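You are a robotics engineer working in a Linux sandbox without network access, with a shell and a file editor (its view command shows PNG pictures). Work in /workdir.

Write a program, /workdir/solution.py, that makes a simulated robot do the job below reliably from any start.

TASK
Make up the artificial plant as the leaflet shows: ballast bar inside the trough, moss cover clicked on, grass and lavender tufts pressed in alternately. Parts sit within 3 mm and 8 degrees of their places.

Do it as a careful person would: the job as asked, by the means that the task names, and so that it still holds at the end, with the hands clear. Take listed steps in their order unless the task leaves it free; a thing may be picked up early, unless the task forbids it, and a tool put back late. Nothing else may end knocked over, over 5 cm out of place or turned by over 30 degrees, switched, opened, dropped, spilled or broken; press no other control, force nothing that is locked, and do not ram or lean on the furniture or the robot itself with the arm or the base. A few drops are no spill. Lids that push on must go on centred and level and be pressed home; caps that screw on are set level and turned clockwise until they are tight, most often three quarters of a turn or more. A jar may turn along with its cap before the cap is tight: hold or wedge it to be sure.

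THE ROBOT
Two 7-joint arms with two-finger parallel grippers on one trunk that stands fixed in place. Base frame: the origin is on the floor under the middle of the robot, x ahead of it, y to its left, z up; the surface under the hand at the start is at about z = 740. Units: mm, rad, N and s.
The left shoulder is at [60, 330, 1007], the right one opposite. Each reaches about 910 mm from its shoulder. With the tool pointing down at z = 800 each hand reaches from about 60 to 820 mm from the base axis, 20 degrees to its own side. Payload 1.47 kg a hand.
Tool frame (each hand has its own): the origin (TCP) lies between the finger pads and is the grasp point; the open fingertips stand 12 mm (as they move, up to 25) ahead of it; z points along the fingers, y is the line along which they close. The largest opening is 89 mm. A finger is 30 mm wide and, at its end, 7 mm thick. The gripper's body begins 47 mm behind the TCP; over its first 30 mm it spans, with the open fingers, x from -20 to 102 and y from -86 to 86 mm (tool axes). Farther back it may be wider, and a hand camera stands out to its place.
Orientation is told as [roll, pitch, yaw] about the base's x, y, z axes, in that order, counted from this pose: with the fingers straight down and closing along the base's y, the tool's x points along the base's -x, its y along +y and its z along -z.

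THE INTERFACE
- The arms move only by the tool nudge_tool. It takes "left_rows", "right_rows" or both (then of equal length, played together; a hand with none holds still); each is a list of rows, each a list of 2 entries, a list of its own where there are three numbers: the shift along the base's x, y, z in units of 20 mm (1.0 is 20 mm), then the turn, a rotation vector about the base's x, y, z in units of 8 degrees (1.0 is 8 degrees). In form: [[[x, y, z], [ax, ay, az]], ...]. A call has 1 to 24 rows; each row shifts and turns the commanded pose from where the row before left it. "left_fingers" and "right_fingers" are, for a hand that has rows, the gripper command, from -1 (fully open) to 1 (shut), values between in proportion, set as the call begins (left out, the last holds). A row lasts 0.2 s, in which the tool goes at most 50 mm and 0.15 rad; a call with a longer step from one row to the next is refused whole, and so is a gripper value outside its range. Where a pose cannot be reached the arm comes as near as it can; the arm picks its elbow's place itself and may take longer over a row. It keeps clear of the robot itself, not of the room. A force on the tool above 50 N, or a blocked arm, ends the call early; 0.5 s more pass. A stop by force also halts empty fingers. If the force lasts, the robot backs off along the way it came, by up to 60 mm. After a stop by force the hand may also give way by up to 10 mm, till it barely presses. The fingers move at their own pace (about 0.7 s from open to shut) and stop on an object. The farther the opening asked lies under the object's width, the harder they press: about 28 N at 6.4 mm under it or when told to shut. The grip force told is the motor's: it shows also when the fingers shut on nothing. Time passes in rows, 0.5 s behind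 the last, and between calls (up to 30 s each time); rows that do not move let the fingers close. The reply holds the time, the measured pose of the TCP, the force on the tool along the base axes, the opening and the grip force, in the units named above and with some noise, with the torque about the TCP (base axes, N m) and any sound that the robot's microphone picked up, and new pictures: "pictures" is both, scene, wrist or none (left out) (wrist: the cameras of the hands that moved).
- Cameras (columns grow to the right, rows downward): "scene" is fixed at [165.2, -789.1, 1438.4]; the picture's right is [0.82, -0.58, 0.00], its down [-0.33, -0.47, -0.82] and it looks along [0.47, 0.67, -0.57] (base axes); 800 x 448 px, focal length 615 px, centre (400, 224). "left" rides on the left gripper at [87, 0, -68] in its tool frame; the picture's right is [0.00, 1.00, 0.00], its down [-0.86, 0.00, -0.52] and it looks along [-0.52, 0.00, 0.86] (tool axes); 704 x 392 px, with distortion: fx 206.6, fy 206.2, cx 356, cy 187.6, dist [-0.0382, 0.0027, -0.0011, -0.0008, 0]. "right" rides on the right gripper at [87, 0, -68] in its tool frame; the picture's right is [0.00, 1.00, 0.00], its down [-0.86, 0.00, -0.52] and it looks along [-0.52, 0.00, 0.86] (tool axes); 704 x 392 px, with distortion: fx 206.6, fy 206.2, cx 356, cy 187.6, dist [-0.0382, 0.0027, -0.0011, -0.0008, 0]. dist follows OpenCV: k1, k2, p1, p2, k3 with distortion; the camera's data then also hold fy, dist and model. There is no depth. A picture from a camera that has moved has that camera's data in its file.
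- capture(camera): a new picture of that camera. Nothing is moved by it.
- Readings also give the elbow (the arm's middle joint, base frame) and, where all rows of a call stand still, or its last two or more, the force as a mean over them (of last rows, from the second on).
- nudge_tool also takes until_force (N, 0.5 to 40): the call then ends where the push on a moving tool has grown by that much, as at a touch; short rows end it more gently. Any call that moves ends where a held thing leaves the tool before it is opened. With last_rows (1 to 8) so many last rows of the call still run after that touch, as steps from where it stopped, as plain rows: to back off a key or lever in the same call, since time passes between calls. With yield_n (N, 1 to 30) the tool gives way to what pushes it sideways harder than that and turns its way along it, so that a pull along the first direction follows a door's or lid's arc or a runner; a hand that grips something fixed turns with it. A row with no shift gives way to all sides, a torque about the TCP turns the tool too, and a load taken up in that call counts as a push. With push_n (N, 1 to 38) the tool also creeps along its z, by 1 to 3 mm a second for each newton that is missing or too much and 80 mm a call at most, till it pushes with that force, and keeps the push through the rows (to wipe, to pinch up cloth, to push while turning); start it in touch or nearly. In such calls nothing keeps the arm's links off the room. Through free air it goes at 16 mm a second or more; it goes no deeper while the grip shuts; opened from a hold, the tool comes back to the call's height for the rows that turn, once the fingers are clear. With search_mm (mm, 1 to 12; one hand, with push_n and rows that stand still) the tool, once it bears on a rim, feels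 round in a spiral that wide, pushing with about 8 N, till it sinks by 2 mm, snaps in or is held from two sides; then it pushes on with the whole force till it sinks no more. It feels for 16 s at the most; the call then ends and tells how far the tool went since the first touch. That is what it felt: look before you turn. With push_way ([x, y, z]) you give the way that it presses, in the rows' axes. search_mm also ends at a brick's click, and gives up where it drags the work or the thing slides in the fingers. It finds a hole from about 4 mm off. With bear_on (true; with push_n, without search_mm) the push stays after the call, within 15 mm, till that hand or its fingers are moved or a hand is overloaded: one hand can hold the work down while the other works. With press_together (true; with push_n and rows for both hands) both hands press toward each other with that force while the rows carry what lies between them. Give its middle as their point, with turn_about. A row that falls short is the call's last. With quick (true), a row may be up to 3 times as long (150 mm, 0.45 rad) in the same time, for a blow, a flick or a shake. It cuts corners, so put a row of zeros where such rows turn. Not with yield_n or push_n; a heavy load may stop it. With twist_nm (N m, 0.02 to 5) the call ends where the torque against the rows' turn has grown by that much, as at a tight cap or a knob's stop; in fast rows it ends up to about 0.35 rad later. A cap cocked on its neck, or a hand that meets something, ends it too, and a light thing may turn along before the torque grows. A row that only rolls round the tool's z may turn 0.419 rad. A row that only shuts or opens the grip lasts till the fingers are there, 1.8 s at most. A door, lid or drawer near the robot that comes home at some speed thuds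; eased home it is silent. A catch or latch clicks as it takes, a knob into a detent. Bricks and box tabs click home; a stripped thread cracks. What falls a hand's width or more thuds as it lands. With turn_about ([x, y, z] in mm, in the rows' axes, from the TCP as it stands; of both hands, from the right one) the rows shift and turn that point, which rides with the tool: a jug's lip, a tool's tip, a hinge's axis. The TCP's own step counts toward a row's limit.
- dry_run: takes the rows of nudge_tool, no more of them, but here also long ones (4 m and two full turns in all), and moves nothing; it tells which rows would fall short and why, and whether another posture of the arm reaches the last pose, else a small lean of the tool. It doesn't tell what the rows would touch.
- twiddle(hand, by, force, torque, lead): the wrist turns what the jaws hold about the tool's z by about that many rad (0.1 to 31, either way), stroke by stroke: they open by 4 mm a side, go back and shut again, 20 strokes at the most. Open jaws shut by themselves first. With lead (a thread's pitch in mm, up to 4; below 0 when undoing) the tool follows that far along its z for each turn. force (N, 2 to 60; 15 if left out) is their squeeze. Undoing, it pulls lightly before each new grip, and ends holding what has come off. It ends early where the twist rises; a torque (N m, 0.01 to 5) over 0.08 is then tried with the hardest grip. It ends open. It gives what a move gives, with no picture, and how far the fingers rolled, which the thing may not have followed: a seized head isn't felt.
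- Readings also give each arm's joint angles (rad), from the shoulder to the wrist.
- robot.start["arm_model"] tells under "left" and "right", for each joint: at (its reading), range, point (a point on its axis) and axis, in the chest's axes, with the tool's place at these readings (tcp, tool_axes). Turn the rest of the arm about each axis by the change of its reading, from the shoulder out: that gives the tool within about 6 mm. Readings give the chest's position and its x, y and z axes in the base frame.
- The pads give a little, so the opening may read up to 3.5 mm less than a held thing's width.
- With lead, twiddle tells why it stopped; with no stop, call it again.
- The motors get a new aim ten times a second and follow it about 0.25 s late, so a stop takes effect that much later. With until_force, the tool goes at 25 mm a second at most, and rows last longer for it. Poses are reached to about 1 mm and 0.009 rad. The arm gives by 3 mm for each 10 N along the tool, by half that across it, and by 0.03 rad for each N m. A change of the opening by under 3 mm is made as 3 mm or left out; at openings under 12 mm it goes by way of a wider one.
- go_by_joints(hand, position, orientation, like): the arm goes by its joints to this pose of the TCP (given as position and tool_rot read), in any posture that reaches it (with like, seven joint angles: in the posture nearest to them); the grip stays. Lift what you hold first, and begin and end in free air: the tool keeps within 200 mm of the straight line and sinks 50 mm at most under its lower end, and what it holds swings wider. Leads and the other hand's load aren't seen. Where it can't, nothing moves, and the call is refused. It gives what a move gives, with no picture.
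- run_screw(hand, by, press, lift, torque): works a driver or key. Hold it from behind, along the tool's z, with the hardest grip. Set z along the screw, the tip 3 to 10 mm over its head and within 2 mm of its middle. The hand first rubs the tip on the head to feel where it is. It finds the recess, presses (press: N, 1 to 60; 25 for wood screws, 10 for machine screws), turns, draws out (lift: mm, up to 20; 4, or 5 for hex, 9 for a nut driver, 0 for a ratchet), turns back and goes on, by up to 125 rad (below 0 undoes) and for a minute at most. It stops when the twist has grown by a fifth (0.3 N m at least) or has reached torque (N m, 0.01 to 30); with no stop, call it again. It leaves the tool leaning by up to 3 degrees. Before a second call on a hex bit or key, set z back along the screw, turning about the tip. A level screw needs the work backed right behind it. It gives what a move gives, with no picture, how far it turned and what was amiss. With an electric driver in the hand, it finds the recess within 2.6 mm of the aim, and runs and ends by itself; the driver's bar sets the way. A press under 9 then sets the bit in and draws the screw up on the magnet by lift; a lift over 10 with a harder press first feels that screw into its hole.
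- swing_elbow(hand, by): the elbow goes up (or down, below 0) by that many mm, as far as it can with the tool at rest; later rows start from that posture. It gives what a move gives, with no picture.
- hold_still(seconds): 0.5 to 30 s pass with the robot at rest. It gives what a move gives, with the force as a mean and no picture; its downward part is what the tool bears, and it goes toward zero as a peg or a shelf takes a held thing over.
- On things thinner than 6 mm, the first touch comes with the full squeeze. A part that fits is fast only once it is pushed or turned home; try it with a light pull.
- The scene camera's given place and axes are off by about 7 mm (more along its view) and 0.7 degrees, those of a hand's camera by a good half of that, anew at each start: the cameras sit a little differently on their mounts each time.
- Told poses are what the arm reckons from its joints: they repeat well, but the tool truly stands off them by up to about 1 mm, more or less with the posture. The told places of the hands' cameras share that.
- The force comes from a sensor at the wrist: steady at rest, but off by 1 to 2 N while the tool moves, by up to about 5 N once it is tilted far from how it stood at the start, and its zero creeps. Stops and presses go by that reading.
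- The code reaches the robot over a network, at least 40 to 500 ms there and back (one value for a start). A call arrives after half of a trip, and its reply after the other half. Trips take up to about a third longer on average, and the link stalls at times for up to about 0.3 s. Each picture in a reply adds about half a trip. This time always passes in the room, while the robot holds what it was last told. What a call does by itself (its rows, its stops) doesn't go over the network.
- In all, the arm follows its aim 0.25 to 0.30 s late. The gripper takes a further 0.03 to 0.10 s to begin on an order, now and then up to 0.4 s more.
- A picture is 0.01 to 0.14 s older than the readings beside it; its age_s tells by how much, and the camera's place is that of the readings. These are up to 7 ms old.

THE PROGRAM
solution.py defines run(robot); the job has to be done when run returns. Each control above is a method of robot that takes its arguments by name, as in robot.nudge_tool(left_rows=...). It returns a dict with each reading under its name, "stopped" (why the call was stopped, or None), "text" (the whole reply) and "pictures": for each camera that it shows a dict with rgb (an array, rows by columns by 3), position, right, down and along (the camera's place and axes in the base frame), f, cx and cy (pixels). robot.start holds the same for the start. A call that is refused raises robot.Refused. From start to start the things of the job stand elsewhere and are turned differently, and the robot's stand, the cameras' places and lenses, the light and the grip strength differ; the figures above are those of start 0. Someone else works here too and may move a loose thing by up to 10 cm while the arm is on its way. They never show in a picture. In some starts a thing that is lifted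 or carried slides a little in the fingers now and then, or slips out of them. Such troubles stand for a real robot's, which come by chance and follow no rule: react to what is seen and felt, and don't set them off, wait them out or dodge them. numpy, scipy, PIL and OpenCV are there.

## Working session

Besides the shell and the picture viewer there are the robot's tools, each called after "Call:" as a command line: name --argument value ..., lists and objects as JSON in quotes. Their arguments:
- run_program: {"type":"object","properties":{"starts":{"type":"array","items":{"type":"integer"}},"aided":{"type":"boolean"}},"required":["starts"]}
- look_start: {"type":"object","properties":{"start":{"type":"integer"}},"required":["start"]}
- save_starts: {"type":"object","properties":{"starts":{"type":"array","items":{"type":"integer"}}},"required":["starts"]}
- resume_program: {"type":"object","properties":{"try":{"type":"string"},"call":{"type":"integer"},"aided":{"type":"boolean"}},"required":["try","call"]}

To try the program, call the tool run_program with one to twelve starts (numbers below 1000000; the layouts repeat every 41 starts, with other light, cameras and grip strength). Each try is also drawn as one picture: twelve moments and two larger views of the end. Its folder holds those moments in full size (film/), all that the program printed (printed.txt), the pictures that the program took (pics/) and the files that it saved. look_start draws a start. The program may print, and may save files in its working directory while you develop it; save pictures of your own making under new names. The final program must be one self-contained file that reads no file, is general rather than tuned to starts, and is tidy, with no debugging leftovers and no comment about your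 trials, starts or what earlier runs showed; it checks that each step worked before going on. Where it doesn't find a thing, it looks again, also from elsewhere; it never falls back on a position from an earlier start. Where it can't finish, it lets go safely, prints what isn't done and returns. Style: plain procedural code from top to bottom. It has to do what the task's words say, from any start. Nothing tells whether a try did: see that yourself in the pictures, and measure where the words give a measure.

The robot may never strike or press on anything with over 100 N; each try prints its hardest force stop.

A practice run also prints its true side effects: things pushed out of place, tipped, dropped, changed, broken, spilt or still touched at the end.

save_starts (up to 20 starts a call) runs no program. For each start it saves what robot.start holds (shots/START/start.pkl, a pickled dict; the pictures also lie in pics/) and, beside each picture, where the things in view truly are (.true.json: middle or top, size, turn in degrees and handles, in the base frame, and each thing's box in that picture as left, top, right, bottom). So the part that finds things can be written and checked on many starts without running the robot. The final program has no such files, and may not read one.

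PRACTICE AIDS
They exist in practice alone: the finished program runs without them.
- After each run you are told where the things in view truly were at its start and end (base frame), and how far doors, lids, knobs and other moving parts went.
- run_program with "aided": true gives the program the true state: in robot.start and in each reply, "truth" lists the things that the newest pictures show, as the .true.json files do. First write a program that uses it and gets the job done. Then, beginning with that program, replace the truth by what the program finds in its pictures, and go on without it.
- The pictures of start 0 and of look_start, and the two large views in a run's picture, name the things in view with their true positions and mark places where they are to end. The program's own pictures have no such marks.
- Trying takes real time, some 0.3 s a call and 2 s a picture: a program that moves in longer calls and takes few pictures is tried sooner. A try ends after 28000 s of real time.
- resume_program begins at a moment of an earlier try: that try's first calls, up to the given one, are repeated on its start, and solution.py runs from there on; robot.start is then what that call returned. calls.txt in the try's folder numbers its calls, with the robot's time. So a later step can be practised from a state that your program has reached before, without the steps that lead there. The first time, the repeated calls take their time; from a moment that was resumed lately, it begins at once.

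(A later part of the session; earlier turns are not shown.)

```bash
cd /workdir && cat src/a_head.py src/b_arm.py src/c_see.py
```

```text
"""Makes up the artificial plant: ballast bar into the trough, moss cover clicked on, then
four grass tufts and three lavender tufts pressed into alternate sockets.

A lying tuft is taken up by its collar with one hand and passed to the other, which holds it
by the head and presses it in from above. Lengths are in mm and angles in rad, in the base frame.
"""
import itertools

import cv2
import numpy as np
from scipy import ndimage
from scipy.optimize import least_squares
from scipy.spatial.distance import cdist
from scipy.spatial.transform import Rotation

HANDS = ("left", "right")
SIDE = {"left": 1.0, "right": -1.0}
OTHER = {"left": "right", "right": "left"}
DEG = np.pi / 180
UP = np.array([0.0, 0.0, 1.0])
DOWN_POSE = np.diag([-1.0, 1.0, -1.0])
ELBOW_UP = np.array([0.0, 0.1, 0.0, 1.9, 0.0, 1.1, 0.0])
TABLE = 740.0
OPEN = 88.8

state = {}


class Setback(Exception):
    """A step did not work out; the hands are freed, the table is looked over and it is tried again."""


# ---------------------------------------------------------------- geometry

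def unit(v):
    v = np.asarray(v, float)
    return v / np.linalg.norm(v, axis=-1, keepdims=True)


def turn(vector):
    return cv2.Rodrigues(np.asarray(vector, float))[0]


def turn_of(matrix):
    return Rotation.from_matrix(matrix).as_rotvec()


def level(angle):
    return np.array([np.cos(angle), np.sin(angle), 0.0])


def bearing(v):
    return np.arctan2(v[1], v[0])


def wrap(angle, period=2 * np.pi):
    return (angle + period / 2) % period - period / 2


def at_height(point, z):
    return np.array([point[0], point[1], z], float)


def frame(z, x):
    """Axes with the given z, and with x as near as possible to the given x."""
    z = unit(z)
    x = unit(x - z * np.dot(x, z))
    return np.column_stack([x, np.cross(z, x), z])


def swing(a, b):
    """Rotation vector of the shortest turn from direction a to direction b."""
    axis = np.cross(a, b)
    size = np.linalg.norm(axis)
    return axis * np.arctan2(size, np.dot(a, b)) / size if size > 1e-9 else np.zeros(3)


def hand_down(heading, pitch=0.0, roll=0.0):
    """Fingers down, camera towards the heading; pitch swings the fingertips towards the camera."""
    return frame(-UP, level(heading)) @ turn([0, pitch, 0]) @ turn([roll, 0, 0])


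# ---------------------------------------------------------------- the arms

def shoulder(hand):
    return state["chest"] + state["arms"][hand]["point"][1]


def forward(hand, joints):
    """Tool position, tool axes, and each joint's point and axis at these joint angles."""
    model = state["arms"][hand]
    spin, shift, points, axes = np.eye(3), state["chest"], [], []
    for point, axis, angle in zip(model["point"], model["axis"], joints - model["at"]):
        points.append(spin @ point + shift)
        axes.append(spin @ axis)
        spin = spin @ turn(axis * angle)
        shift = points[-1] - spin @ point
    return spin @ model["tcp"] + shift, spin @ model["tool_axes"].T, np.array(points), np.array(axes)


def inverse(hand, position, axes, seed=None):
    """Joint angles (the last one not wrapped) for a pose, or None where it is out of reach."""
    limits = state["arms"][hand]["range"][:6]
    joints = ELBOW_UP.copy() if seed is None else np.array(seed, float)
    for count in range(30):
        tcp, now, points, spins = forward(hand, joints)
        error = np.r_[(position - tcp) / 300, turn_of(axes @ now.T)]
        if np.linalg.norm(error) < 0.003 and (seed is not None or count > 5):
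            return joints
        jacobian = np.vstack([np.cross(spins, tcp - points).T / 300, spins.T])
        back = jacobian.T @ np.linalg.inv(jacobian @ jacobian.T + 0.001 * np.eye(6))
        step = back @ error
        if seed is None and count < 12:
            step -= 0.5 * joints[2] * (np.eye(7) - back @ jacobian)[:, 2]
        joints += step / max(1.0, np.abs(step).max() / 0.5)
        joints[:6] = np.clip(joints[:6], limits[:, 0], limits[:, 1])
    return None


def stretch(hand, position, axes):
    """About how far the wrist is from the shoulder at this pose; the arm is straight at 644."""
    reach = position - 247 * axes[:, 2] - shoulder(hand)
    along = reach @ axes[:, 2]
    return np.hypot(along, np.sqrt(reach @ reach - along ** 2) - 76)


def reachable(hand, position, axes, limit=634):
    if not 300 < stretch(hand, position, axes) < limit:
        return False
    joints = inverse(hand, position, axes)
    return joints is not None and abs(wrap(joints[6])) < 2.88


def pose(hand):
    reading = state["reading"]
    tilt = Rotation.from_euler("xyz", reading[hand + "_tool_rot"]).as_matrix()
    return np.array(reading[hand + "_position"], float), tilt @ DOWN_POSE


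def gap(hand):
    return state["reading"][hand + "_finger_gap"]


def take_in(reply):
    state["reading"] = reply
    state["heard"] += [line for line in reply["text"].splitlines() if line.startswith("heard")]
    return reply


def holds(hand):
    held = state["held"][hand]
    return bool(held) and gap(hand) > 0.42 * held["width"] and "left the tool" not in (state["reading"]["stopped"] or "")


def check_hold(hand):
    held = state["held"][hand]
    if held and not holds(hand):
        state["held"][hand] = None
        raise Setback(f"the {held['kind']} slipped out of the {hand} hand")


def play(hand, poses, opening=None, rest=0, **options):
    """Runs the hand through the poses, one a row. Tells whether it got through them all."""
    position, axes = state["aim"][hand]
    rows = []
    for next_position, next_axes in poses:
        rows.append([((next_position - position) / 20).tolist(),
                     (turn_of(next_axes @ axes.T) / (8 * DEG)).tolist()])
        position, axes = next_position, next_axes
    rows += [[[0, 0, 0], [0, 0, 0]]] * rest
    if opening is not None:
        options[hand + "_fingers"] = float(np.clip(1 - 2 * opening / OPEN, -1, 1))
    for first in range(0, len(rows), 24):
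        reply = take_in(state["robot"].nudge_tool(**{hand + "_rows": rows[first:first + 24]}, **options))
        if reply["stopped"]:
            state["aim"][hand] = pose(hand)
            if "force" not in reply["stopped"]: note("stopped", reply["stopped"][:75], gap(hand), pose(hand)[0])  # DEBUG
            for holder in HANDS:
                check_hold(holder)
            return False
    state["aim"][hand] = position, axes
    return True


def line(start, end, step, whole_turns=0):
    """Evenly spaced poses on the straight way between two poses."""
    (p0, r0), (p1, r1) = start, end
    lean = swing(r0[:, 2], r1[:, 2])
    twist = turn_of((turn(lean) @ r0).T @ r1)[2] + 2 * np.pi * whole_turns
    angle = np.hypot(np.linalg.norm(lean), twist)
    count = int(np.ceil(max(np.linalg.norm(p1 - p0) / step, angle / 0.14) - 1e-6))
    return [(p0 + (p1 - p0) * t, turn(lean * t) @ r0 @ turn([0, 0, twist * t]))
            for t in np.arange(1, count + 1) / count]


def route(hand, start, end, step=45):
    """The straight way between two poses, with the wrist turning the way round that its last joint allows."""
    poses = line(start, end, step) or [end]
    if np.linalg.norm(turn_of(end[1] @ start[1].T)) > 0.5:
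        joints = np.array(state["reading"][hand + "_joint angles"], float)
        for on_the_way in [start] + poses:
            found = inverse(hand, *on_the_way, seed=joints)
            joints = joints if found is None else found
        if abs(joints[6]) > np.pi:
            _, now, _, spins = forward(hand, joints)
            poses = line(start, end, step, -np.sign(joints[6] * (spins[6] @ now[:, 2])))
    return poses


def move(hand, position, axes=None, step=45, **options):
    start = state["aim"][hand]
    end = np.array(position, float), start[1] if axes is None else axes
    return play(hand, route(hand, start, end, step), **options)


def nudge(hand, shift, step=45, **options):
    return move(hand, state["aim"][hand][0] + shift, step=step, **options)


def set_fingers(hand, opening):
    play(hand, [], opening=opening, rest=5)
    return gap(hand)


def force_at_rest(hand):
    play(hand, [], rest=3)
    return np.array(state["reading"][hand + "_ft_force"], float)


def arrived(hand):
    """Tells whether the hand is where it was sent; if it is not, later moves start where it is."""
    (position, axes), (aim, aim_axes) = pose(hand), state["aim"][hand]
    if np.linalg.norm(position - aim) < 3.5 and np.linalg.norm(turn_of(axes @ aim_axes.T)) < 0.035:
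        return True
    state["aim"][hand] = position, axes
    return False


def by_joints(hand, position, axes):
    """Goes to a pose in free air with the elbow up, whatever posture the arm is in."""
    joints = inverse(hand, position, axes)
    if joints is None:
        return False
    joints[6] = wrap(joints[6])
    angles = Rotation.from_matrix(axes @ DOWN_POSE).as_euler("xyz")
    try:
        take_in(state["robot"].go_by_joints(hand=hand, position=position.tolist(),
                                            orientation=angles.tolist(), like=joints.tolist()))
    except state["robot"].Refused:
        return False
    state["aim"][hand] = position, axes
    return arrived(hand)


def overhead(hand, position, axes, height):
    """The point over a position at that height, drawn in towards the shoulder as reach demands."""
    point = at_height(position, max(height, position[2]))
    inward = unit(at_height(shoulder(hand) - point, 0))
    while stretch(hand, point, axes) > 636:
        point = point + 3 * inward
    return point

# ---------------------------------------------------------------- pictures

# A colour is (log red/green, log blue/green, log green), each counted from the table's own.
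# It belongs to a class where every row (three weights and an offset) comes out above zero.
COLOURS = {
    "table": [(25, 0, 0, 2), (-25, 0, 0, 2), (0, 18, 0, 2), (0, -18, 0, 2)],
    "slate": [(7, 7, 0, -0.95), (0, 20, 0, 0), (-12, 12, -2.4, 0.4), (0, -12, 0, 4.8)],
    "shade": [(0, 0, -3, -3.15), (0, 12, 0, 1), (0, -12, 0, 4.8)],
    "bar": [(10, 0, 0, -1), (0, 20, 0, 1.4), (12, -12, 2.4, -0.2)],
    "cover": [(20, 0, 0, -0.8), (-25, 0, 0, 6.3), (3, -5, 0, -1)],
    "margin": [(10, 0, 0, -1), (0, 20, 0, 1.4), (0, 0, 5, 0.5)],
    "rack": [(7, 0, 0, -1.5), (0, -15, 0, 0.3)],
    "green": [(-20, 0, 0, 1.5), (0, -7, 0, -1)],
    "blade": [(-20, 0, 0, 1.5), (0, -4, 0, -2.2)],
    "bloom": [(10, 0, 0, -1.5), (0, 8, 0, -2.6)],
}
MIXTURES = {"trough": ("slate", "shade"), "filled": ("slate", "bar"), "planter": ("trough", "cover", "lavender"),
            "grass": ("green",), "lavender": ("green", "bloom")}
OWN_FINGERS = np.array([(0, 392), (110, 290), (205, 222), (250, 207), (304, 207), (296, 310), (416, 310),
                        (408, 207), (462, 207), (507, 222), (602, 290), (704, 392)])


def study(hand, picture):
    """Turns a hand camera's picture into a view: its place, its lens and its colours."""
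    light = np.log(cv2.GaussianBlur(picture["rgb"].astype(np.float32), (0, 0), 0.7) + 6)
    view = {"hand": hand, "eye": np.array(picture["position"], float),
            "axes": np.array([picture["right"], picture["down"], picture["along"]], float).T,
            "lens": (picture["f"], picture["fy"], picture["cx"], picture["cy"], *picture["dist"]),
            "tint": np.dstack([light[..., 0] - light[..., 1], light[..., 2] - light[..., 1], light[..., 1]]),
            "hidden": cv2.fillPoly(np.zeros(light.shape[:2], np.uint8), [OWN_FINGERS], 1), "classes": {}}
    if hand not in state["table"]:
        rows, columns, seen = pixels(view, ground(np.array([550.0, 0.0]), (200, 450), TABLE, 10))
        state["table"][hand] = np.median(view["tint"][rows[seen], columns[seen]], axis=0)
    view["tint"] -= state["table"][hand]
    return view


def snapshot(hand):
    play(hand, [], rest=1)
    state["aim"][hand] = pose(hand)
    return study(hand, state["robot"].capture(camera=hand)["pictures"][hand])


def look(hand, past_load=True):
    """A view in which the leaflet's pictures, and unless told otherwise what the hand holds, count as hidden."""
    view = snapshot(hand)
    if "leaflet" in state["things"]:
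        blot(view, body(state["things"]["leaflet"]))
    if past_load and state["held"][hand]:
        blot(view, body(absolute(state["held"][hand], *pose(hand))), 5)
    return view


def camera(view, extra=0):
    """The camera's place and axes, corrected for how it really sits on its mount."""
    mount = state["mount"][view["hand"]] + extra
    return view["eye"] + view["axes"] @ mount[:3], view["axes"] @ turn(mount[3:])


def project(view, points, extra=0):
    eye, axes = camera(view, extra)
    fx, fy, cx, cy, k1, k2, p1, p2, k3 = view["lens"]
    local = (points - eye) @ axes
    depth = np.maximum(local[..., 2], 1.0)
    x, y = local[..., 0] / depth, local[..., 1] / depth
    r = np.minimum(x * x + y * y, 6)
    scale = 1 + r * (k1 + r * (k2 + r * k3))
    return np.stack([cx + fx * (x * scale + 2 * p1 * x * y + p2 * (r + 2 * x * x)),
                     cy + fy * (y * scale + 2 * p2 * x * y + p1 * (r + 2 * y * y))], axis=-1)


def pixels(view, points):
    """Row and column of each point, and whether the view shows that place."""
    height, width = view["hidden"].shape
    spot = np.rint(project(view, points)).astype(int)
    rows, columns = spot[..., 1].clip(0, height - 1), spot[..., 0].clip(0, width - 1)
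    return rows, columns, (rows == spot[..., 1]) & (columns == spot[..., 0]) & (view["hidden"][rows, columns] == 0)


def sample(image, spots):
    return ndimage.map_coordinates(image, [spots[..., 1], spots[..., 0]], order=1, mode="nearest")


def likeness(view, colour):
    """From -1 to 1 for each pixel: how well it fits a class of colour."""
    if colour in MIXTURES:
        return np.max([likeness(view, part) for part in MIXTURES[colour]], axis=0)
    if colour not in view["classes"]:
        tests = np.array(COLOURS[colour], np.float32)
        view["classes"][colour] = (view["tint"] @ tests[:, :3].T + tests[:, 3]).min(axis=2).clip(-1, 1)
    return view["classes"][colour]


def blot(view, points, margin=2):
    """Marks what these points cover in the view as hidden."""
    eye, axes = camera(view)
    points = points[unit(points - eye) @ axes[:, 2] > 0.4]
    if len(points):
        hull = cv2.convexHull(np.rint(project(view, points)).astype(np.int32))
        cv2.fillConvexPoly(view["hidden"], hull, 1)
        cv2.polylines(view["hidden"], [hull], True, 1, 2 * margin + 1)


def without(views, things, margin=2):
    """Copies of the views in which these things count as hidden."""
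    views = [dict(view, hidden=view["hidden"].copy()) for view in views]
    for view, thing in itertools.product(views, things):
        blot(view, body(thing), margin)
    return views


def ground(middle, half, z, step):
    x, y = (middle[k] + np.arange(-half[k], half[k] + step / 2, step) for k in (0, 1))
    return np.stack(np.broadcast_arrays(x[:, None], y[None, :], float(z)), axis=-1)


def evidence(views, colour, points):
    """How well each point fits a class of colour, as a mean over the views that show it."""
    total, count = np.zeros((2, *points.shape[:-1]))
    for view in views:
        rows, columns, seen = pixels(view, points)
        total += likeness(view, colour)[rows, columns] * seen
        count += seen
    return total / np.maximum(count, 1)


# ---------------------------------------------------------------- finding the box-shaped things

# A thing has a kind, an origin and axes whose x runs along it. The origin of a box is the middle
# of its top, that of a tuft the tip of its peg. The planter is the trough with its cover on; the
# margin is the white strip at the foot of the leaflet.
SIZE = {"trough": (292, 58, 50), "bar": (200, 30, 28), "cover": (292, 58, 9.5), "planter": (292, 58, 59.5),
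        "rack": (210, 96, 17), "margin": (420, 24, 5), "leaflet": (440, 305, 40)}
TOP = {"trough": 790.0, "bar": 768.0, "cover": 757.0, "planter": 799.5, "rack": 757.0, "margin": 745.0}
WORK_MIDDLE, WORK_HALF = np.array([580.0, 0.0]), (380, 720)


def on(thing, local):
    return thing["origin"] + np.asarray(local, float) @ thing["axes"].T


def within(thing, points):
    return (points - thing["origin"]) @ thing["axes"]


def shifted(thing, change):
    """The thing after a shift and a turn along and about its own axes."""
    return dict(thing, origin=on(thing, change[:3]), axes=thing["axes"] @ turn(change[3:]))


def lattice(spans, spacing):
    ticks = [np.linspace(low, high, 2 + int((high - low) / spacing)) for low, high in spans]
    return np.stack(np.meshgrid(*ticks), axis=-1).reshape(-1, 3)


def body(thing):
    """Points all over a thing, a tuft's leaves included."""
    if thing["kind"] in KINDS:
        return on(thing, [(s, r * np.cos(a), r * np.sin(a)) for a in np.arange(8) * np.pi / 4
                          for s, r in ((0, 4), (12, 8), (32, 9), (55, 22), (80, 23), (92, 12))])
    length, width, depth = SIZE[thing["kind"]]
    return on(thing, lattice([(-length / 2, length / 2), (-width / 2, width / 2), (-depth, 0)], 30))


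def apart(a, b):
    """How far the ends of one place of a box are from those of another, either way round."""
    ends = [(-SIZE[a["kind"]][0] / 2, 0, 0), (SIZE[a["kind"]][0] / 2, 0, 0)]
    return min(np.linalg.norm((on(a, ends) - on(b, order))[:, :2], axis=1).max() for order in (ends, ends[::-1]))


def spot_boxes(kind, views, middle, half, z):
    """The best few matches for a rectangle of this kind's size and colour at a height."""
    step, (length, width, _) = 4, SIZE[kind]
    points = ground(middle, half, z, step)
    plan = evidence(views, "filled" if kind == "trough" else kind, points).astype(np.float32)
    offsets = ground((0, 0), [step * (length // 2 // step + 8)] * 2, 0, step)
    turns, matches, found = [frame(UP, level(heading)) for heading in np.arange(0, 180, 3) * DEG], [], []
    for axes in turns:
        beyond = (np.abs(offsets @ axes)[..., :2] - (length / 2, width / 2)).max(axis=2)
        inside, around = np.clip(0.5 - beyond / step, 0, 1), (beyond > 6) & (beyond < 22)
        matches.append(cv2.filter2D(plan, -1, np.float32(inside / inside.sum() - around / around.sum()),
                                    borderType=cv2.BORDER_CONSTANT))
    matches = np.array(matches)
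    while len(found) < 3 and matches.max() > 0.8:
        k, i, j = np.unravel_index(matches.argmax(), matches.shape)
        found.append({"kind": kind, "origin": points[i, j], "axes": turns[k]})
        matches[:, np.linalg.norm(points - points[i, j], axis=2) < length / 2] = 0
    return found


def box_outline(thing, eye):
    """Points on the edges that bound the box as seen from the eye, and the way outward from each."""
    half = np.array(SIZE[thing["kind"]]) / 2
    middle = np.array([0, 0, -half[2]])
    sight = within(thing, eye) - middle
    points, outward = [], []
    for along, a, b in ((0, 1, 2), (1, 2, 0), (2, 0, 1)):
        for side_a, side_b in ((-1, -1), (-1, 1), (1, -1), (1, 1)):
            if (side_a * sight[a] > half[a]) != (side_b * sight[b] > half[b]):
                run = np.arange(3 - half[along], half[along] - 2, 5 if along == 0 else 1.5)
                edge = np.zeros((len(run), 3))
                edge[:, along], edge[:, a], edge[:, b] = run, side_a * half[a], side_b * half[b]
                normal = unit(np.cross(np.eye(3)[along], edge[0] - sight))
                points.append(edge + middle)
                outward.append(np.tile(normal * np.sign(normal @ edge[0]), (len(run), 1)))
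    return np.vstack(points), np.vstack(outward)


def fit_box(box, views, colour, leeway, blurs=(4, 2, 1, 0.7)):
    """Moves a box till its outline lies on the border of its colour in all the views.

    leeway tells how far it may be off along and about its own axes. The result carries the share
    of its outline that was found, as "fit".
    """
    leeway = np.array(leeway, float)
    free, change = leeway > 0, np.zeros(6)
    for blur in blurs:
        now, edges, shown, found = shifted(box, change), [], 0, 0
        for view in views:
            eye = camera(view)[0]
            local, outward = box_outline(now, eye)
            pixel = np.linalg.norm(on(now, local) - eye, axis=1)[:, None] / view["lens"][0]
            doubt = 0 if state["mount"][view["hand"]].any() else 3
            reach = outward * (pixel * (1.5 + blur) + doubt)
            inner, outer = (pixels(view, on(now, local + side * reach)) for side in (-1, 1))
            image, seen = likeness(view, colour), inner[2] & outer[2]
            clear = seen & (image[inner[:2]] > 0) & (image[outer[:2]] < 0)
            shown, found = shown + seen.sum(), found + clear.sum()
            edges.append((view, cv2.GaussianBlur(image, (0, 0), blur), local[clear if blur < 2 else seen]))

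        def misfit(values):
            change[free] = values * leeway[free]
            moved = shifted(box, change)
            return np.concatenate([sample(image, project(view, on(moved, local))) for view, image, local in edges]
                                  + [0.5 * values])

        misfit(least_squares(misfit, change[free] / leeway[free], loss="soft_l1", f_scale=0.4, max_nfev=25).x)
    return dict(shifted(box, change), fit=found / max(shown, 40))


def askew(box):
    """Tells whether a box lies on something else than the table."""
    return body(box)[:, 2].max() > TOP[box["kind"]] + 7


def find_box(kind, views, middle=WORK_MIDDLE, half=WORK_HALF):
    """Finds a box in a patch of the table, and keeps its ends the way round they were.

    The bar and the cover may have fallen, so they are also looked for on top of other things,
    once the right camera is known well enough to tell heights.
    """
    before, found = state["things"].get(kind), [(0.45, None)]
    loose = kind in ("bar", "cover") and state["mount"]["right"].any()
    for lift in (0, 20, 45) if loose else (0,):
        boxes = spot_boxes(kind, views, middle, half, TOP[kind] + lift)
        if before and not loose:
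            boxes.insert(1, before)
        for rank, box in enumerate(boxes):
            if before and box["axes"][:, 0] @ before["axes"][:, 0] < 0:
                box["axes"] = box["axes"] @ turn(np.pi * UP)
            if not lift:
                clear = without(views, planted(planter=box)) if kind == "planter" else views
                flat = fit_box(box, clear, kind, (10, 10, 0, 0, 0, 0.1))
                note("box", show(flat), flat["fit"])  # DEBUG
                if flat["fit"] > 0.9:
                    return flat
                found.append((flat["fit"] - 0.1 * rank * (box is not before), flat))
            if loose:
                free = fit_box(box, views, kind, (10, 10, 15, 0.1, 0.15, 0.1), (6, 4, 2, 1, 0.7))
                note("box askew", lift, show(free), free["axes"][:, 2], free["fit"])  # DEBUG
                if askew(free) and body(free)[:, 2].min() > TABLE - 8:
                    found.append((free["fit"] - 0.1 * rank - 0.12, free))
    return max(found, key=lambda option: option[0])[1]


def find_leaflet(views):
    """The leaflet as a slab that leans back from the line on which it stands, or None."""
    strips = spot_boxes("margin", views, np.array([820.0, 0.0]), (200, 560), TOP["margin"])
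    if not strips:
        return None
    strip = strips[0]
    back = strip["axes"][:, 1] * np.sign(strip["axes"][0, 1])
    middle = at_height(strip["origin"] - 14 * back, TABLE) + 148 * (0.89 * UP + 0.45 * back)
    return {"kind": "leaflet", "origin": middle, "axes": frame(0.45 * UP - 0.89 * back, strip["axes"][:, 0])}
```

```bash
cd /workdir && cat src/d_rings.py src/e_tufts.py
```

```text
# ---------------------------------------------------------------- sockets and camera mounts

SOCKETS = np.array([(39.0 * k, 0.0, 0.0) for k in range(-3, 4)])
MOUNT_LEEWAY = np.array([5, 5, 5, 0.01, 0.01, 0.01])


def find_rings(view, cover):
    """The numbers of the open sockets that the view shows, and the pixel of each one's pale ring."""
    step = 0.5
    patch, core = ground((0, 0), (24, 24), 0, step), ground((0, 0), (11, 11), 0, step)
    radius, sector = np.linalg.norm(core, axis=2), np.arctan2(core[..., 1], core[..., 0]) // (np.pi / 3)
    ring, moss = (radius > 5) & (radius < 8), (radius > 8) & (radius <= 11)
    numbers, spots = [], []
    for number, socket in enumerate(SOCKETS):
        light = np.exp(sample(view["tint"][..., 2], project(view, on(cover, socket + patch))))
        match = cv2.matchTemplate(light, np.float32(ring / ring.sum() - moss / moss.sum()), cv2.TM_CCORR)
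        i, j = np.add(np.unravel_index(match[1:-1, 1:-1].argmax(), np.subtract(match.shape, 2)), 1)
        window = light[i:i + len(core), j:j + len(core)]
        contrast = min(window[ring & (sector == k)].mean() / window[moss & (sector == k)].mean() for k in range(-3, 3))
        if contrast < 1.3 or match[i, j] < match.max():
            continue
        fine = [(b - a) / (4 * top - 2 * a - 2 * b) for a, top, b in (match[i - 1:i + 2, j], match[i, j - 1:j + 2])]
        middle = socket + patch[i + len(core) // 2, j + len(core) // 2] + step * np.r_[fine, 0]
        if pixels(view, on(cover, middle + core))[2].all():
            numbers.append(number)
            spots.append(project(view, on(cover, middle)))
    return numbers, np.reshape(spots, (-1, 2))


def fit_rings(cover, views, leeway, with_mount=False):
    """Moves the cover, and if asked the camera on its mount, till the rings are where they are seen.

    The result carries the numbers of the "rings", their mean "error" in pixels and the change of "mount".
    """
    sightings = [(view, *find_rings(view, cover)) for view in views]
    count = sum(len(numbers) for _, numbers, _ in sightings)
    scale = np.r_[leeway, MOUNT_LEEWAY * with_mount]

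    def misfit(values):
        moved = shifted(cover, (values * scale)[:6])
        return np.concatenate([(project(view, on(moved, SOCKETS[numbers]), (values * scale)[6:]) - spots).ravel()
                               for view, numbers, spots in sightings] + [0.5 * values])

    best = least_squares(misfit, np.zeros(12), loss="soft_l1")
    error = np.sqrt(np.sum(best.fun[:2 * count] ** 2) / max(count, 1))
    rings = [number for _, numbers, _ in sightings for number in numbers]
    return dict(shifted(cover, (best.x * scale)[:6]), rings=rings, error=error, mount=(best.x * scale)[6:])

# ---------------------------------------------------------------- finding the tufts

KINDS = ("grass", "lavender")
PROFILE = ([0, 3, 11.9, 12, 34.5, 62, 70, 80, 90], [1.5, 3.5, 3.5, 7, 7, 16, 16, 13, 4])
LYING_SLOPE, SEATED = 10.6 * DEG, 12.5
LYING, STANDING = (10.6, 10.6, 10.6, 10.6, -15, 28), (89, -89)
COLLAR = [(3, 0), (8, 0)] + [(s, t) for s in (15, 20, 25, 30) for t in (-4, 0, 4)]
STEMS = [(s, t * (s - 18) / 4.5) for s in (37, 43, 49, 55) for t in (-1, 0, 1)]
HEAD = [(s, t) for s in (67, 73, 79) for t in (-9, -3, 3, 9)]
BESIDE = [(s, side * t) for side in (-1, 1) for s, t in ((-6, 2), (2, 8), (7, 8), (15, 11), (20, 11), (25, 11), (30, 11),
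                                                       (40, 17), (52, 24), (66, 26), (80, 26), (97, 7))]


def tuft_at(kind, tip, direction):
    return {"kind": kind, "origin": np.array(tip, float),
            "axes": np.roll(frame(direction, np.cross(UP, direction) + (1e-6, 0, 0)), 1, axis=1)}


def along(tuft, distance):
    return tuft["origin"] + np.multiply.outer(distance, tuft["axes"][:, 0])


def slope(tuft):
    return np.arcsin(tuft["axes"][2, 0])


def planted(numbers=None, planter=None):
    """The tufts that stand in the planter's sockets."""
    numbers = state["planted"] if numbers is None else numbers
    return [tuft_at(KINDS[number % 2], on(planter or state["things"]["planter"], SOCKETS[number] - SEATED * UP), UP)
            for number in numbers]


def tuft_scores(views, tips, directions):
    """For each guess at a tuft's place, how well the views bear it out as grass and as lavender."""
    s, t = np.array(COLLAR + STEMS + HEAD + BESIDE).T
    collar, stems, head, beside = np.split(np.arange(len(s)), np.cumsum([len(COLLAR), len(STEMS), len(HEAD)]))
    total, weight = np.zeros((2, len(tips))), np.full(len(tips), 0.25)
    for view in views:
        sight = tips + 45 * directions - camera(view)[0]
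        across = np.cross(directions, unit(sight))
        broadside = np.linalg.norm(across, axis=1)
        rows, columns, seen = pixels(view, tips[:, None] + s[:, None] * directions[:, None]
                                     + t[:, None] * (across / broadside[:, None])[:, None])
        seen &= likeness(view, "slate")[rows, columns] < 0.5
        green, blade, bloom = (likeness(view, name)[rows, columns] * seen for name in ("green", "blade", "bloom"))
        plant = np.maximum(green, bloom)
        smooth = np.minimum(green, -blade)
        stalk = smooth[:, collar].mean(axis=1) * broadside + plant[:, collar].mean(axis=1) * (1 - broadside)
        spill = (plant[:, beside] + seen[:, beside]).mean(axis=1) * broadside
        grass = (green + blade)[:, np.r_[stems, head]].mean(axis=1)
        lavender = plant[:, stems].mean(axis=1) + np.maximum(bloom, 0.3 * green - 0.7 * seen)[:, head].mean(axis=1)
        match = (0.35 + 0.65 * broadside) * (stalk + np.array([grass, lavender])) - 0.7 * spill
        nearness = (300 / np.linalg.norm(sight, axis=1)).clip(0, 2) ** 2
        total += nearness * match / 3
        weight += nearness * (0.2 + 0.8 * seen.mean(axis=1))
    return total / weight


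def resting_odds(tips, directions):
    """A malus for hanging in the air or being sunk in the table. A fallen tuft may also stand on its head."""
    s, radius = np.array([2.0, 13, 66]), np.array([2.0, 7, 16])
    points = tips[:, None] + s[:, None] * directions[:, None]
    heights = points[..., 2] - TABLE - radius * np.sqrt(1 - directions[:, 2:] ** 2)
    rise = np.where(directions[:, 2] < -0.97, tips[:, 2] - 90 - TABLE, np.maximum(heights[:, :2].min(axis=1), heights[:, 2]))
    propped = np.zeros(len(tips), bool)
    for box in state["things"].values():
        propped |= (np.abs(within(box, points)[..., :2]) < np.array(SIZE[box["kind"]][:2]) / 2 + 20).all(axis=2).any(axis=1)
    askew = np.minimum(np.abs(directions[:, 2] - 0.1) - 0.45, 0.97 - np.abs(directions[:, 2])).clip(0, 0.2)
    return 0.03 * np.minimum(heights.min(axis=1) + 1, 0) - np.minimum(0.02 * np.abs(rise), np.where(propped, 0.04, 1)) - askew


def best_tuft(views, heads, slopes):
    """The best match for a tuft whose head is at one of these places, and its score."""
    dice = state["dice"]
    heads = heads[dice.integers(len(heads), size=3200)]
    slopes = dice.choice(np.array(slopes) * DEG, len(heads))
    headings = dice.uniform(0, 2 * np.pi, len(heads))
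    directions = np.column_stack([np.cos(slopes) * np.cos(headings), np.cos(slopes) * np.sin(headings), np.sin(slopes)])
    middles = heads - 23 * directions
    for spread in (8, 6, 4.5, 3, 2, 1.5, 1, 0.7, 0.5):
        tips = middles - 45 * directions
        scores = tuft_scores(views, tips, directions) + resting_odds(tips, directions)
        order = np.argsort(-scores.max(axis=0))[:int(8 + 6 * spread)]
        best, kind = order[0], scores[:, order[0]].argmax()
        found = dict(tuft_at(KINDS[kind], tips[best], directions[best]), score=scores[kind, best])
        parents = np.tile(order, 16)
        jitter = dice.normal(0, spread, (2, len(parents), 3)) * (np.arange(len(parents)) >= len(order))[:, None]
        middles = middles[parents] + jitter[0] * (0.7, 0.7, 0.4)
        directions = unit(directions[parents] + jitter[1] * (0.025, 0.025, 0.015))
    return found


def find_tufts(views, middle=WORK_MIDDLE, half=WORK_HALF, most=7):
    """All the tufts that the views show in a patch of the table, the clearest first.

    Seen end on, a standing tuft fits into any green patch, so it has to cover more green than a lying one would.
    """
    views = without(views, planted())
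    places = np.vstack([ground(middle, half, z, 6).reshape(-1, 3) for z in (757, 770, 813)])
    foliage = np.maximum(evidence(views, "blade", places), evidence(views, "bloom", places))
    places, tufts = places[foliage > 0], []
    for _ in range(most + 3):
        places = places[np.maximum(evidence(views, "blade", places), evidence(views, "bloom", places)) > 0]
        if len(places) < 3 or len(tufts) == most:
            break
        tuft = best_tuft(views, places, LYING + STANDING)
        if tuft["score"] < 0.1:
            break
        if abs(slope(tuft)) > 1.0:
            near = np.argsort(np.linalg.norm(places - along(tuft, 68.0), axis=1))[:150]
            rivals = tuft, best_tuft(views, places[near], LYING)
            note("rivals", *[(show(t), silhouette(views, t)(t["origin"][None], t["axes"].T[:1])) for t in rivals])  # DEBUG
            tuft = max(rivals, key=lambda rival: silhouette(views, rival)(rival["origin"][None], rival["axes"].T[:1]))
        tufts.append(tuft)
        views = without(views, [tuft], 0)
    return tufts


def collar_outline(tuft, eye):
    """Points on the outline of a tuft's peg and collar as seen from the eye, and the way outward from each."""
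    sight = within(tuft, eye) - (15, 0, 0)
    across, axis = unit(np.cross((1, 0, 0), sight)), np.array([1.0, 0, 0])
    beyond = unit(np.cross(sight, across))
    beyond *= -np.sign(beyond[0])
    s = np.r_[np.arange(4, 8.5, 1.0), np.arange(14, 31, 1.0)]
    points = [s[:, None] * axis + side * np.interp(s, *PROFILE)[:, None] * across for side in (-1, 1)]
    outward = [np.tile(side * across, (len(s), 1)) for side in (-1, 1)]
    fan = np.array([np.cos(a) * beyond + np.sin(a) * across for a in np.linspace(-1, 1, 7)])
    return np.vstack(points + [3.3 * axis + 3.3 * fan]), np.vstack(outward + [fan])


def search(score, leeway):
    """The shift and turn, within about the leeway, that scores best; score rates many of them at once."""
    tries = state["dice"].normal(0, 1, (800, 6)) * leeway
    for spread in (0.5, 0.3, 0.2, 0.1, 0.05, 0):
        best = tries[np.argsort(0.004 * np.sum((tries / (leeway + 1e-9)) ** 2, axis=1) - score(tries))[:25]]
        tries = np.vstack([best, np.repeat(best, 12, axis=0) + state["dice"].normal(0, spread, (300, 6)) * leeway])
    return best[0]


def settle_tuft(tuft, views, leeway, pivot, whole):
    """Moves a tuft to where the views show its peg and collar, and if whole, its leaves as well.

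    It turns about the point that lies the length of pivot from its tip.
    """
    outlines = [(view, *collar_outline(tuft, camera(view)[0])) for view in views]
    hinge = np.array([pivot, 0.0, 0.0])

    def moved(local, changes):
        return on(tuft, local + changes[:, None, :3] + np.cross(changes[:, None, 3:], local - hinge))

    def score(changes):
        total = np.zeros(len(changes))
        for view, local, outward in outlines:
            image = cv2.GaussianBlur(likeness(view, "green"), (0, 0), 1.2)
            for side in (-1, 1):
                rows, columns, seen = pixels(view, moved(local + 2 * side * outward, changes))
                total -= side * (image[rows, columns] * seen).mean(axis=1) / (2 * len(views))
        if whole:
            ends = moved(np.array([(0.0, 0, 0), (1, 0, 0)]), changes)
            total += 1.5 * tuft_scores(views, ends[:, 0], unit(ends[:, 1] - ends[:, 0]))[KINDS.index(tuft["kind"])]
        return total

    change = search(score, np.array(leeway, float))
    return dict(shifted(tuft, change + np.r_[hinge - turn(change[3:]) @ hinge, 0, 0, 0]), score=score(change[None])[0])


def silhouette(views, tuft):
    """A function that rates guesses near a tuft's place by how much of the plant's colour they cover in the views."""
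    sights, middle = [], along(tuft, 30.0)
    for view in views:
        eye = camera(view)[0]
        plane = middle + ground((0, 0), (75, 75), 0, 2.5).reshape(-1, 3) @ frame(middle - eye, (1, 2, 3)).T
        rows, columns, seen = pixels(view, plane)
        sights.append((eye, unit(plane[seen] - eye).T, likeness(view, tuft["kind"])[rows, columns][seen]))

    def score(tips, directions):
        total = np.zeros(len(tips))
        for eye, rays, colour in sights:
            start = tips - eye
            start_ray, axis_ray, start_axis = start @ rays, directions @ rays, np.sum(start * directions, axis=1)[:, None]
            s = ((start_ray * axis_ray - start_axis) / (1.001 - axis_ray ** 2)).clip(3, 63)
            squared = np.sum(start ** 2, axis=1)[:, None] + s * (2 * start_axis + s) - (start_ray + s * axis_ray) ** 2
            total += (0.5 + (1.1 * np.interp(s, *PROFILE) - np.sqrt(np.abs(squared))) / 4).clip(0, 1) @ colour
        return total / (280 * len(views))

    return score


def sharpness(view, points):
    """How fast the colour changes along each row of points."""
    red, blue, green = (sample(view["tint"][..., k], project(view, points)) for k in range(3))
    colour = np.exp([green + red, green, green + blue])
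    return np.linalg.norm(ndimage.gaussian_filter1d(colour, 4, order=1, mode="nearest"), axis=0)


def trace_peg(view, tuft):
    """Pixels on the middle line of a tuft's peg and collar, and the pixel of its tip (or None).

    It goes by their edges, since a gleam on the collar takes the green out of one side of it.
    """
    sight, axis = unit(along(tuft, 15.0) - camera(view)[0]), tuft["axes"][:, 0]
    across, steps, middle = unit(np.cross(axis, sight)), np.arange(-40, 41) / 8, []
    for s in np.r_[np.arange(4.0, 10, 1.5) if abs(sight @ axis) < 0.5 else [], np.arange(15.0, 30, 2)]:
        points, radius = along(tuft, s) + np.outer(steps, across), np.interp(s, *PROFILE)
        match = sharpness(view, points - radius * across) * sharpness(view, points + radius * across)
        spot = project(view, points[match.argmax()])
        if 0 < match.argmax() < len(steps) - 1 and sample(likeness(view, "green"), spot[None]) > -0.5:
            middle.append(spot)
    points = along(tuft, 4 - np.arange(60) / 4)
    end = sharpness(view, points).argmax()
    return np.reshape(middle, (-1, 2)), project(view, points[end]) if 0 < end < len(points) - 1 else None


def peg_misfit(view, tuft, trace, extra=0):
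    """By how many pixels a trace lies off the tuft's middle line, and its end off the tuft's rounded tip."""
    middle, tip = trace
    ball, collar = project(view, along(tuft, np.array([3.5, 30])), extra)
    ahead = unit(ball - collar)
    radius = 3.2 * view["lens"][0] / np.linalg.norm(along(tuft, 3.5) - camera(view)[0])
    return np.r_[(middle - ball) @ (-ahead[1], ahead[0]), [] if tip is None else [2 * ((tip - ball) @ ahead - radius)]]


def fit_peg(tuft, own, views):
    """Moves a held tuft to where its own hand's camera and the other hand's show its peg and collar.

    The other camera may be off a little. The result carries the number of views that "agree" with it.
    """
    scale, change = np.array([4, 3, 3, 0, 0.1, 0.1, 2, 2, 0, 0, 0, 0]), np.zeros(12)

    def misfits(values):
        moved = shifted(tuft, (values * scale)[:6])
        return [peg_misfit(view, moved, trace, 0 if view is own else (values * scale)[6:])
                for view, trace in zip([own] + views, traces)]

    for _ in range(3):
        traces = [trace_peg(view, shifted(tuft, (change * scale)[:6])) for view in [own] + views]
        change = least_squares(lambda values: np.concatenate(misfits(values) + [0.3 * values]), change,
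                               loss="soft_l1", f_scale=0.4).x
    agree = sum(len(misfit) > 7 and np.median(np.abs(misfit)) < 1.5 for misfit in misfits(change)[1:])
    note("peg fit", [np.round(m, 1)[[0, len(m) // 2, -2, -1]] for m in misfits(change) if len(m) > 2], (change * scale)[6:8])  # DEBUG
    return dict(shifted(tuft, (change * scale)[:6]), agree=agree)
```

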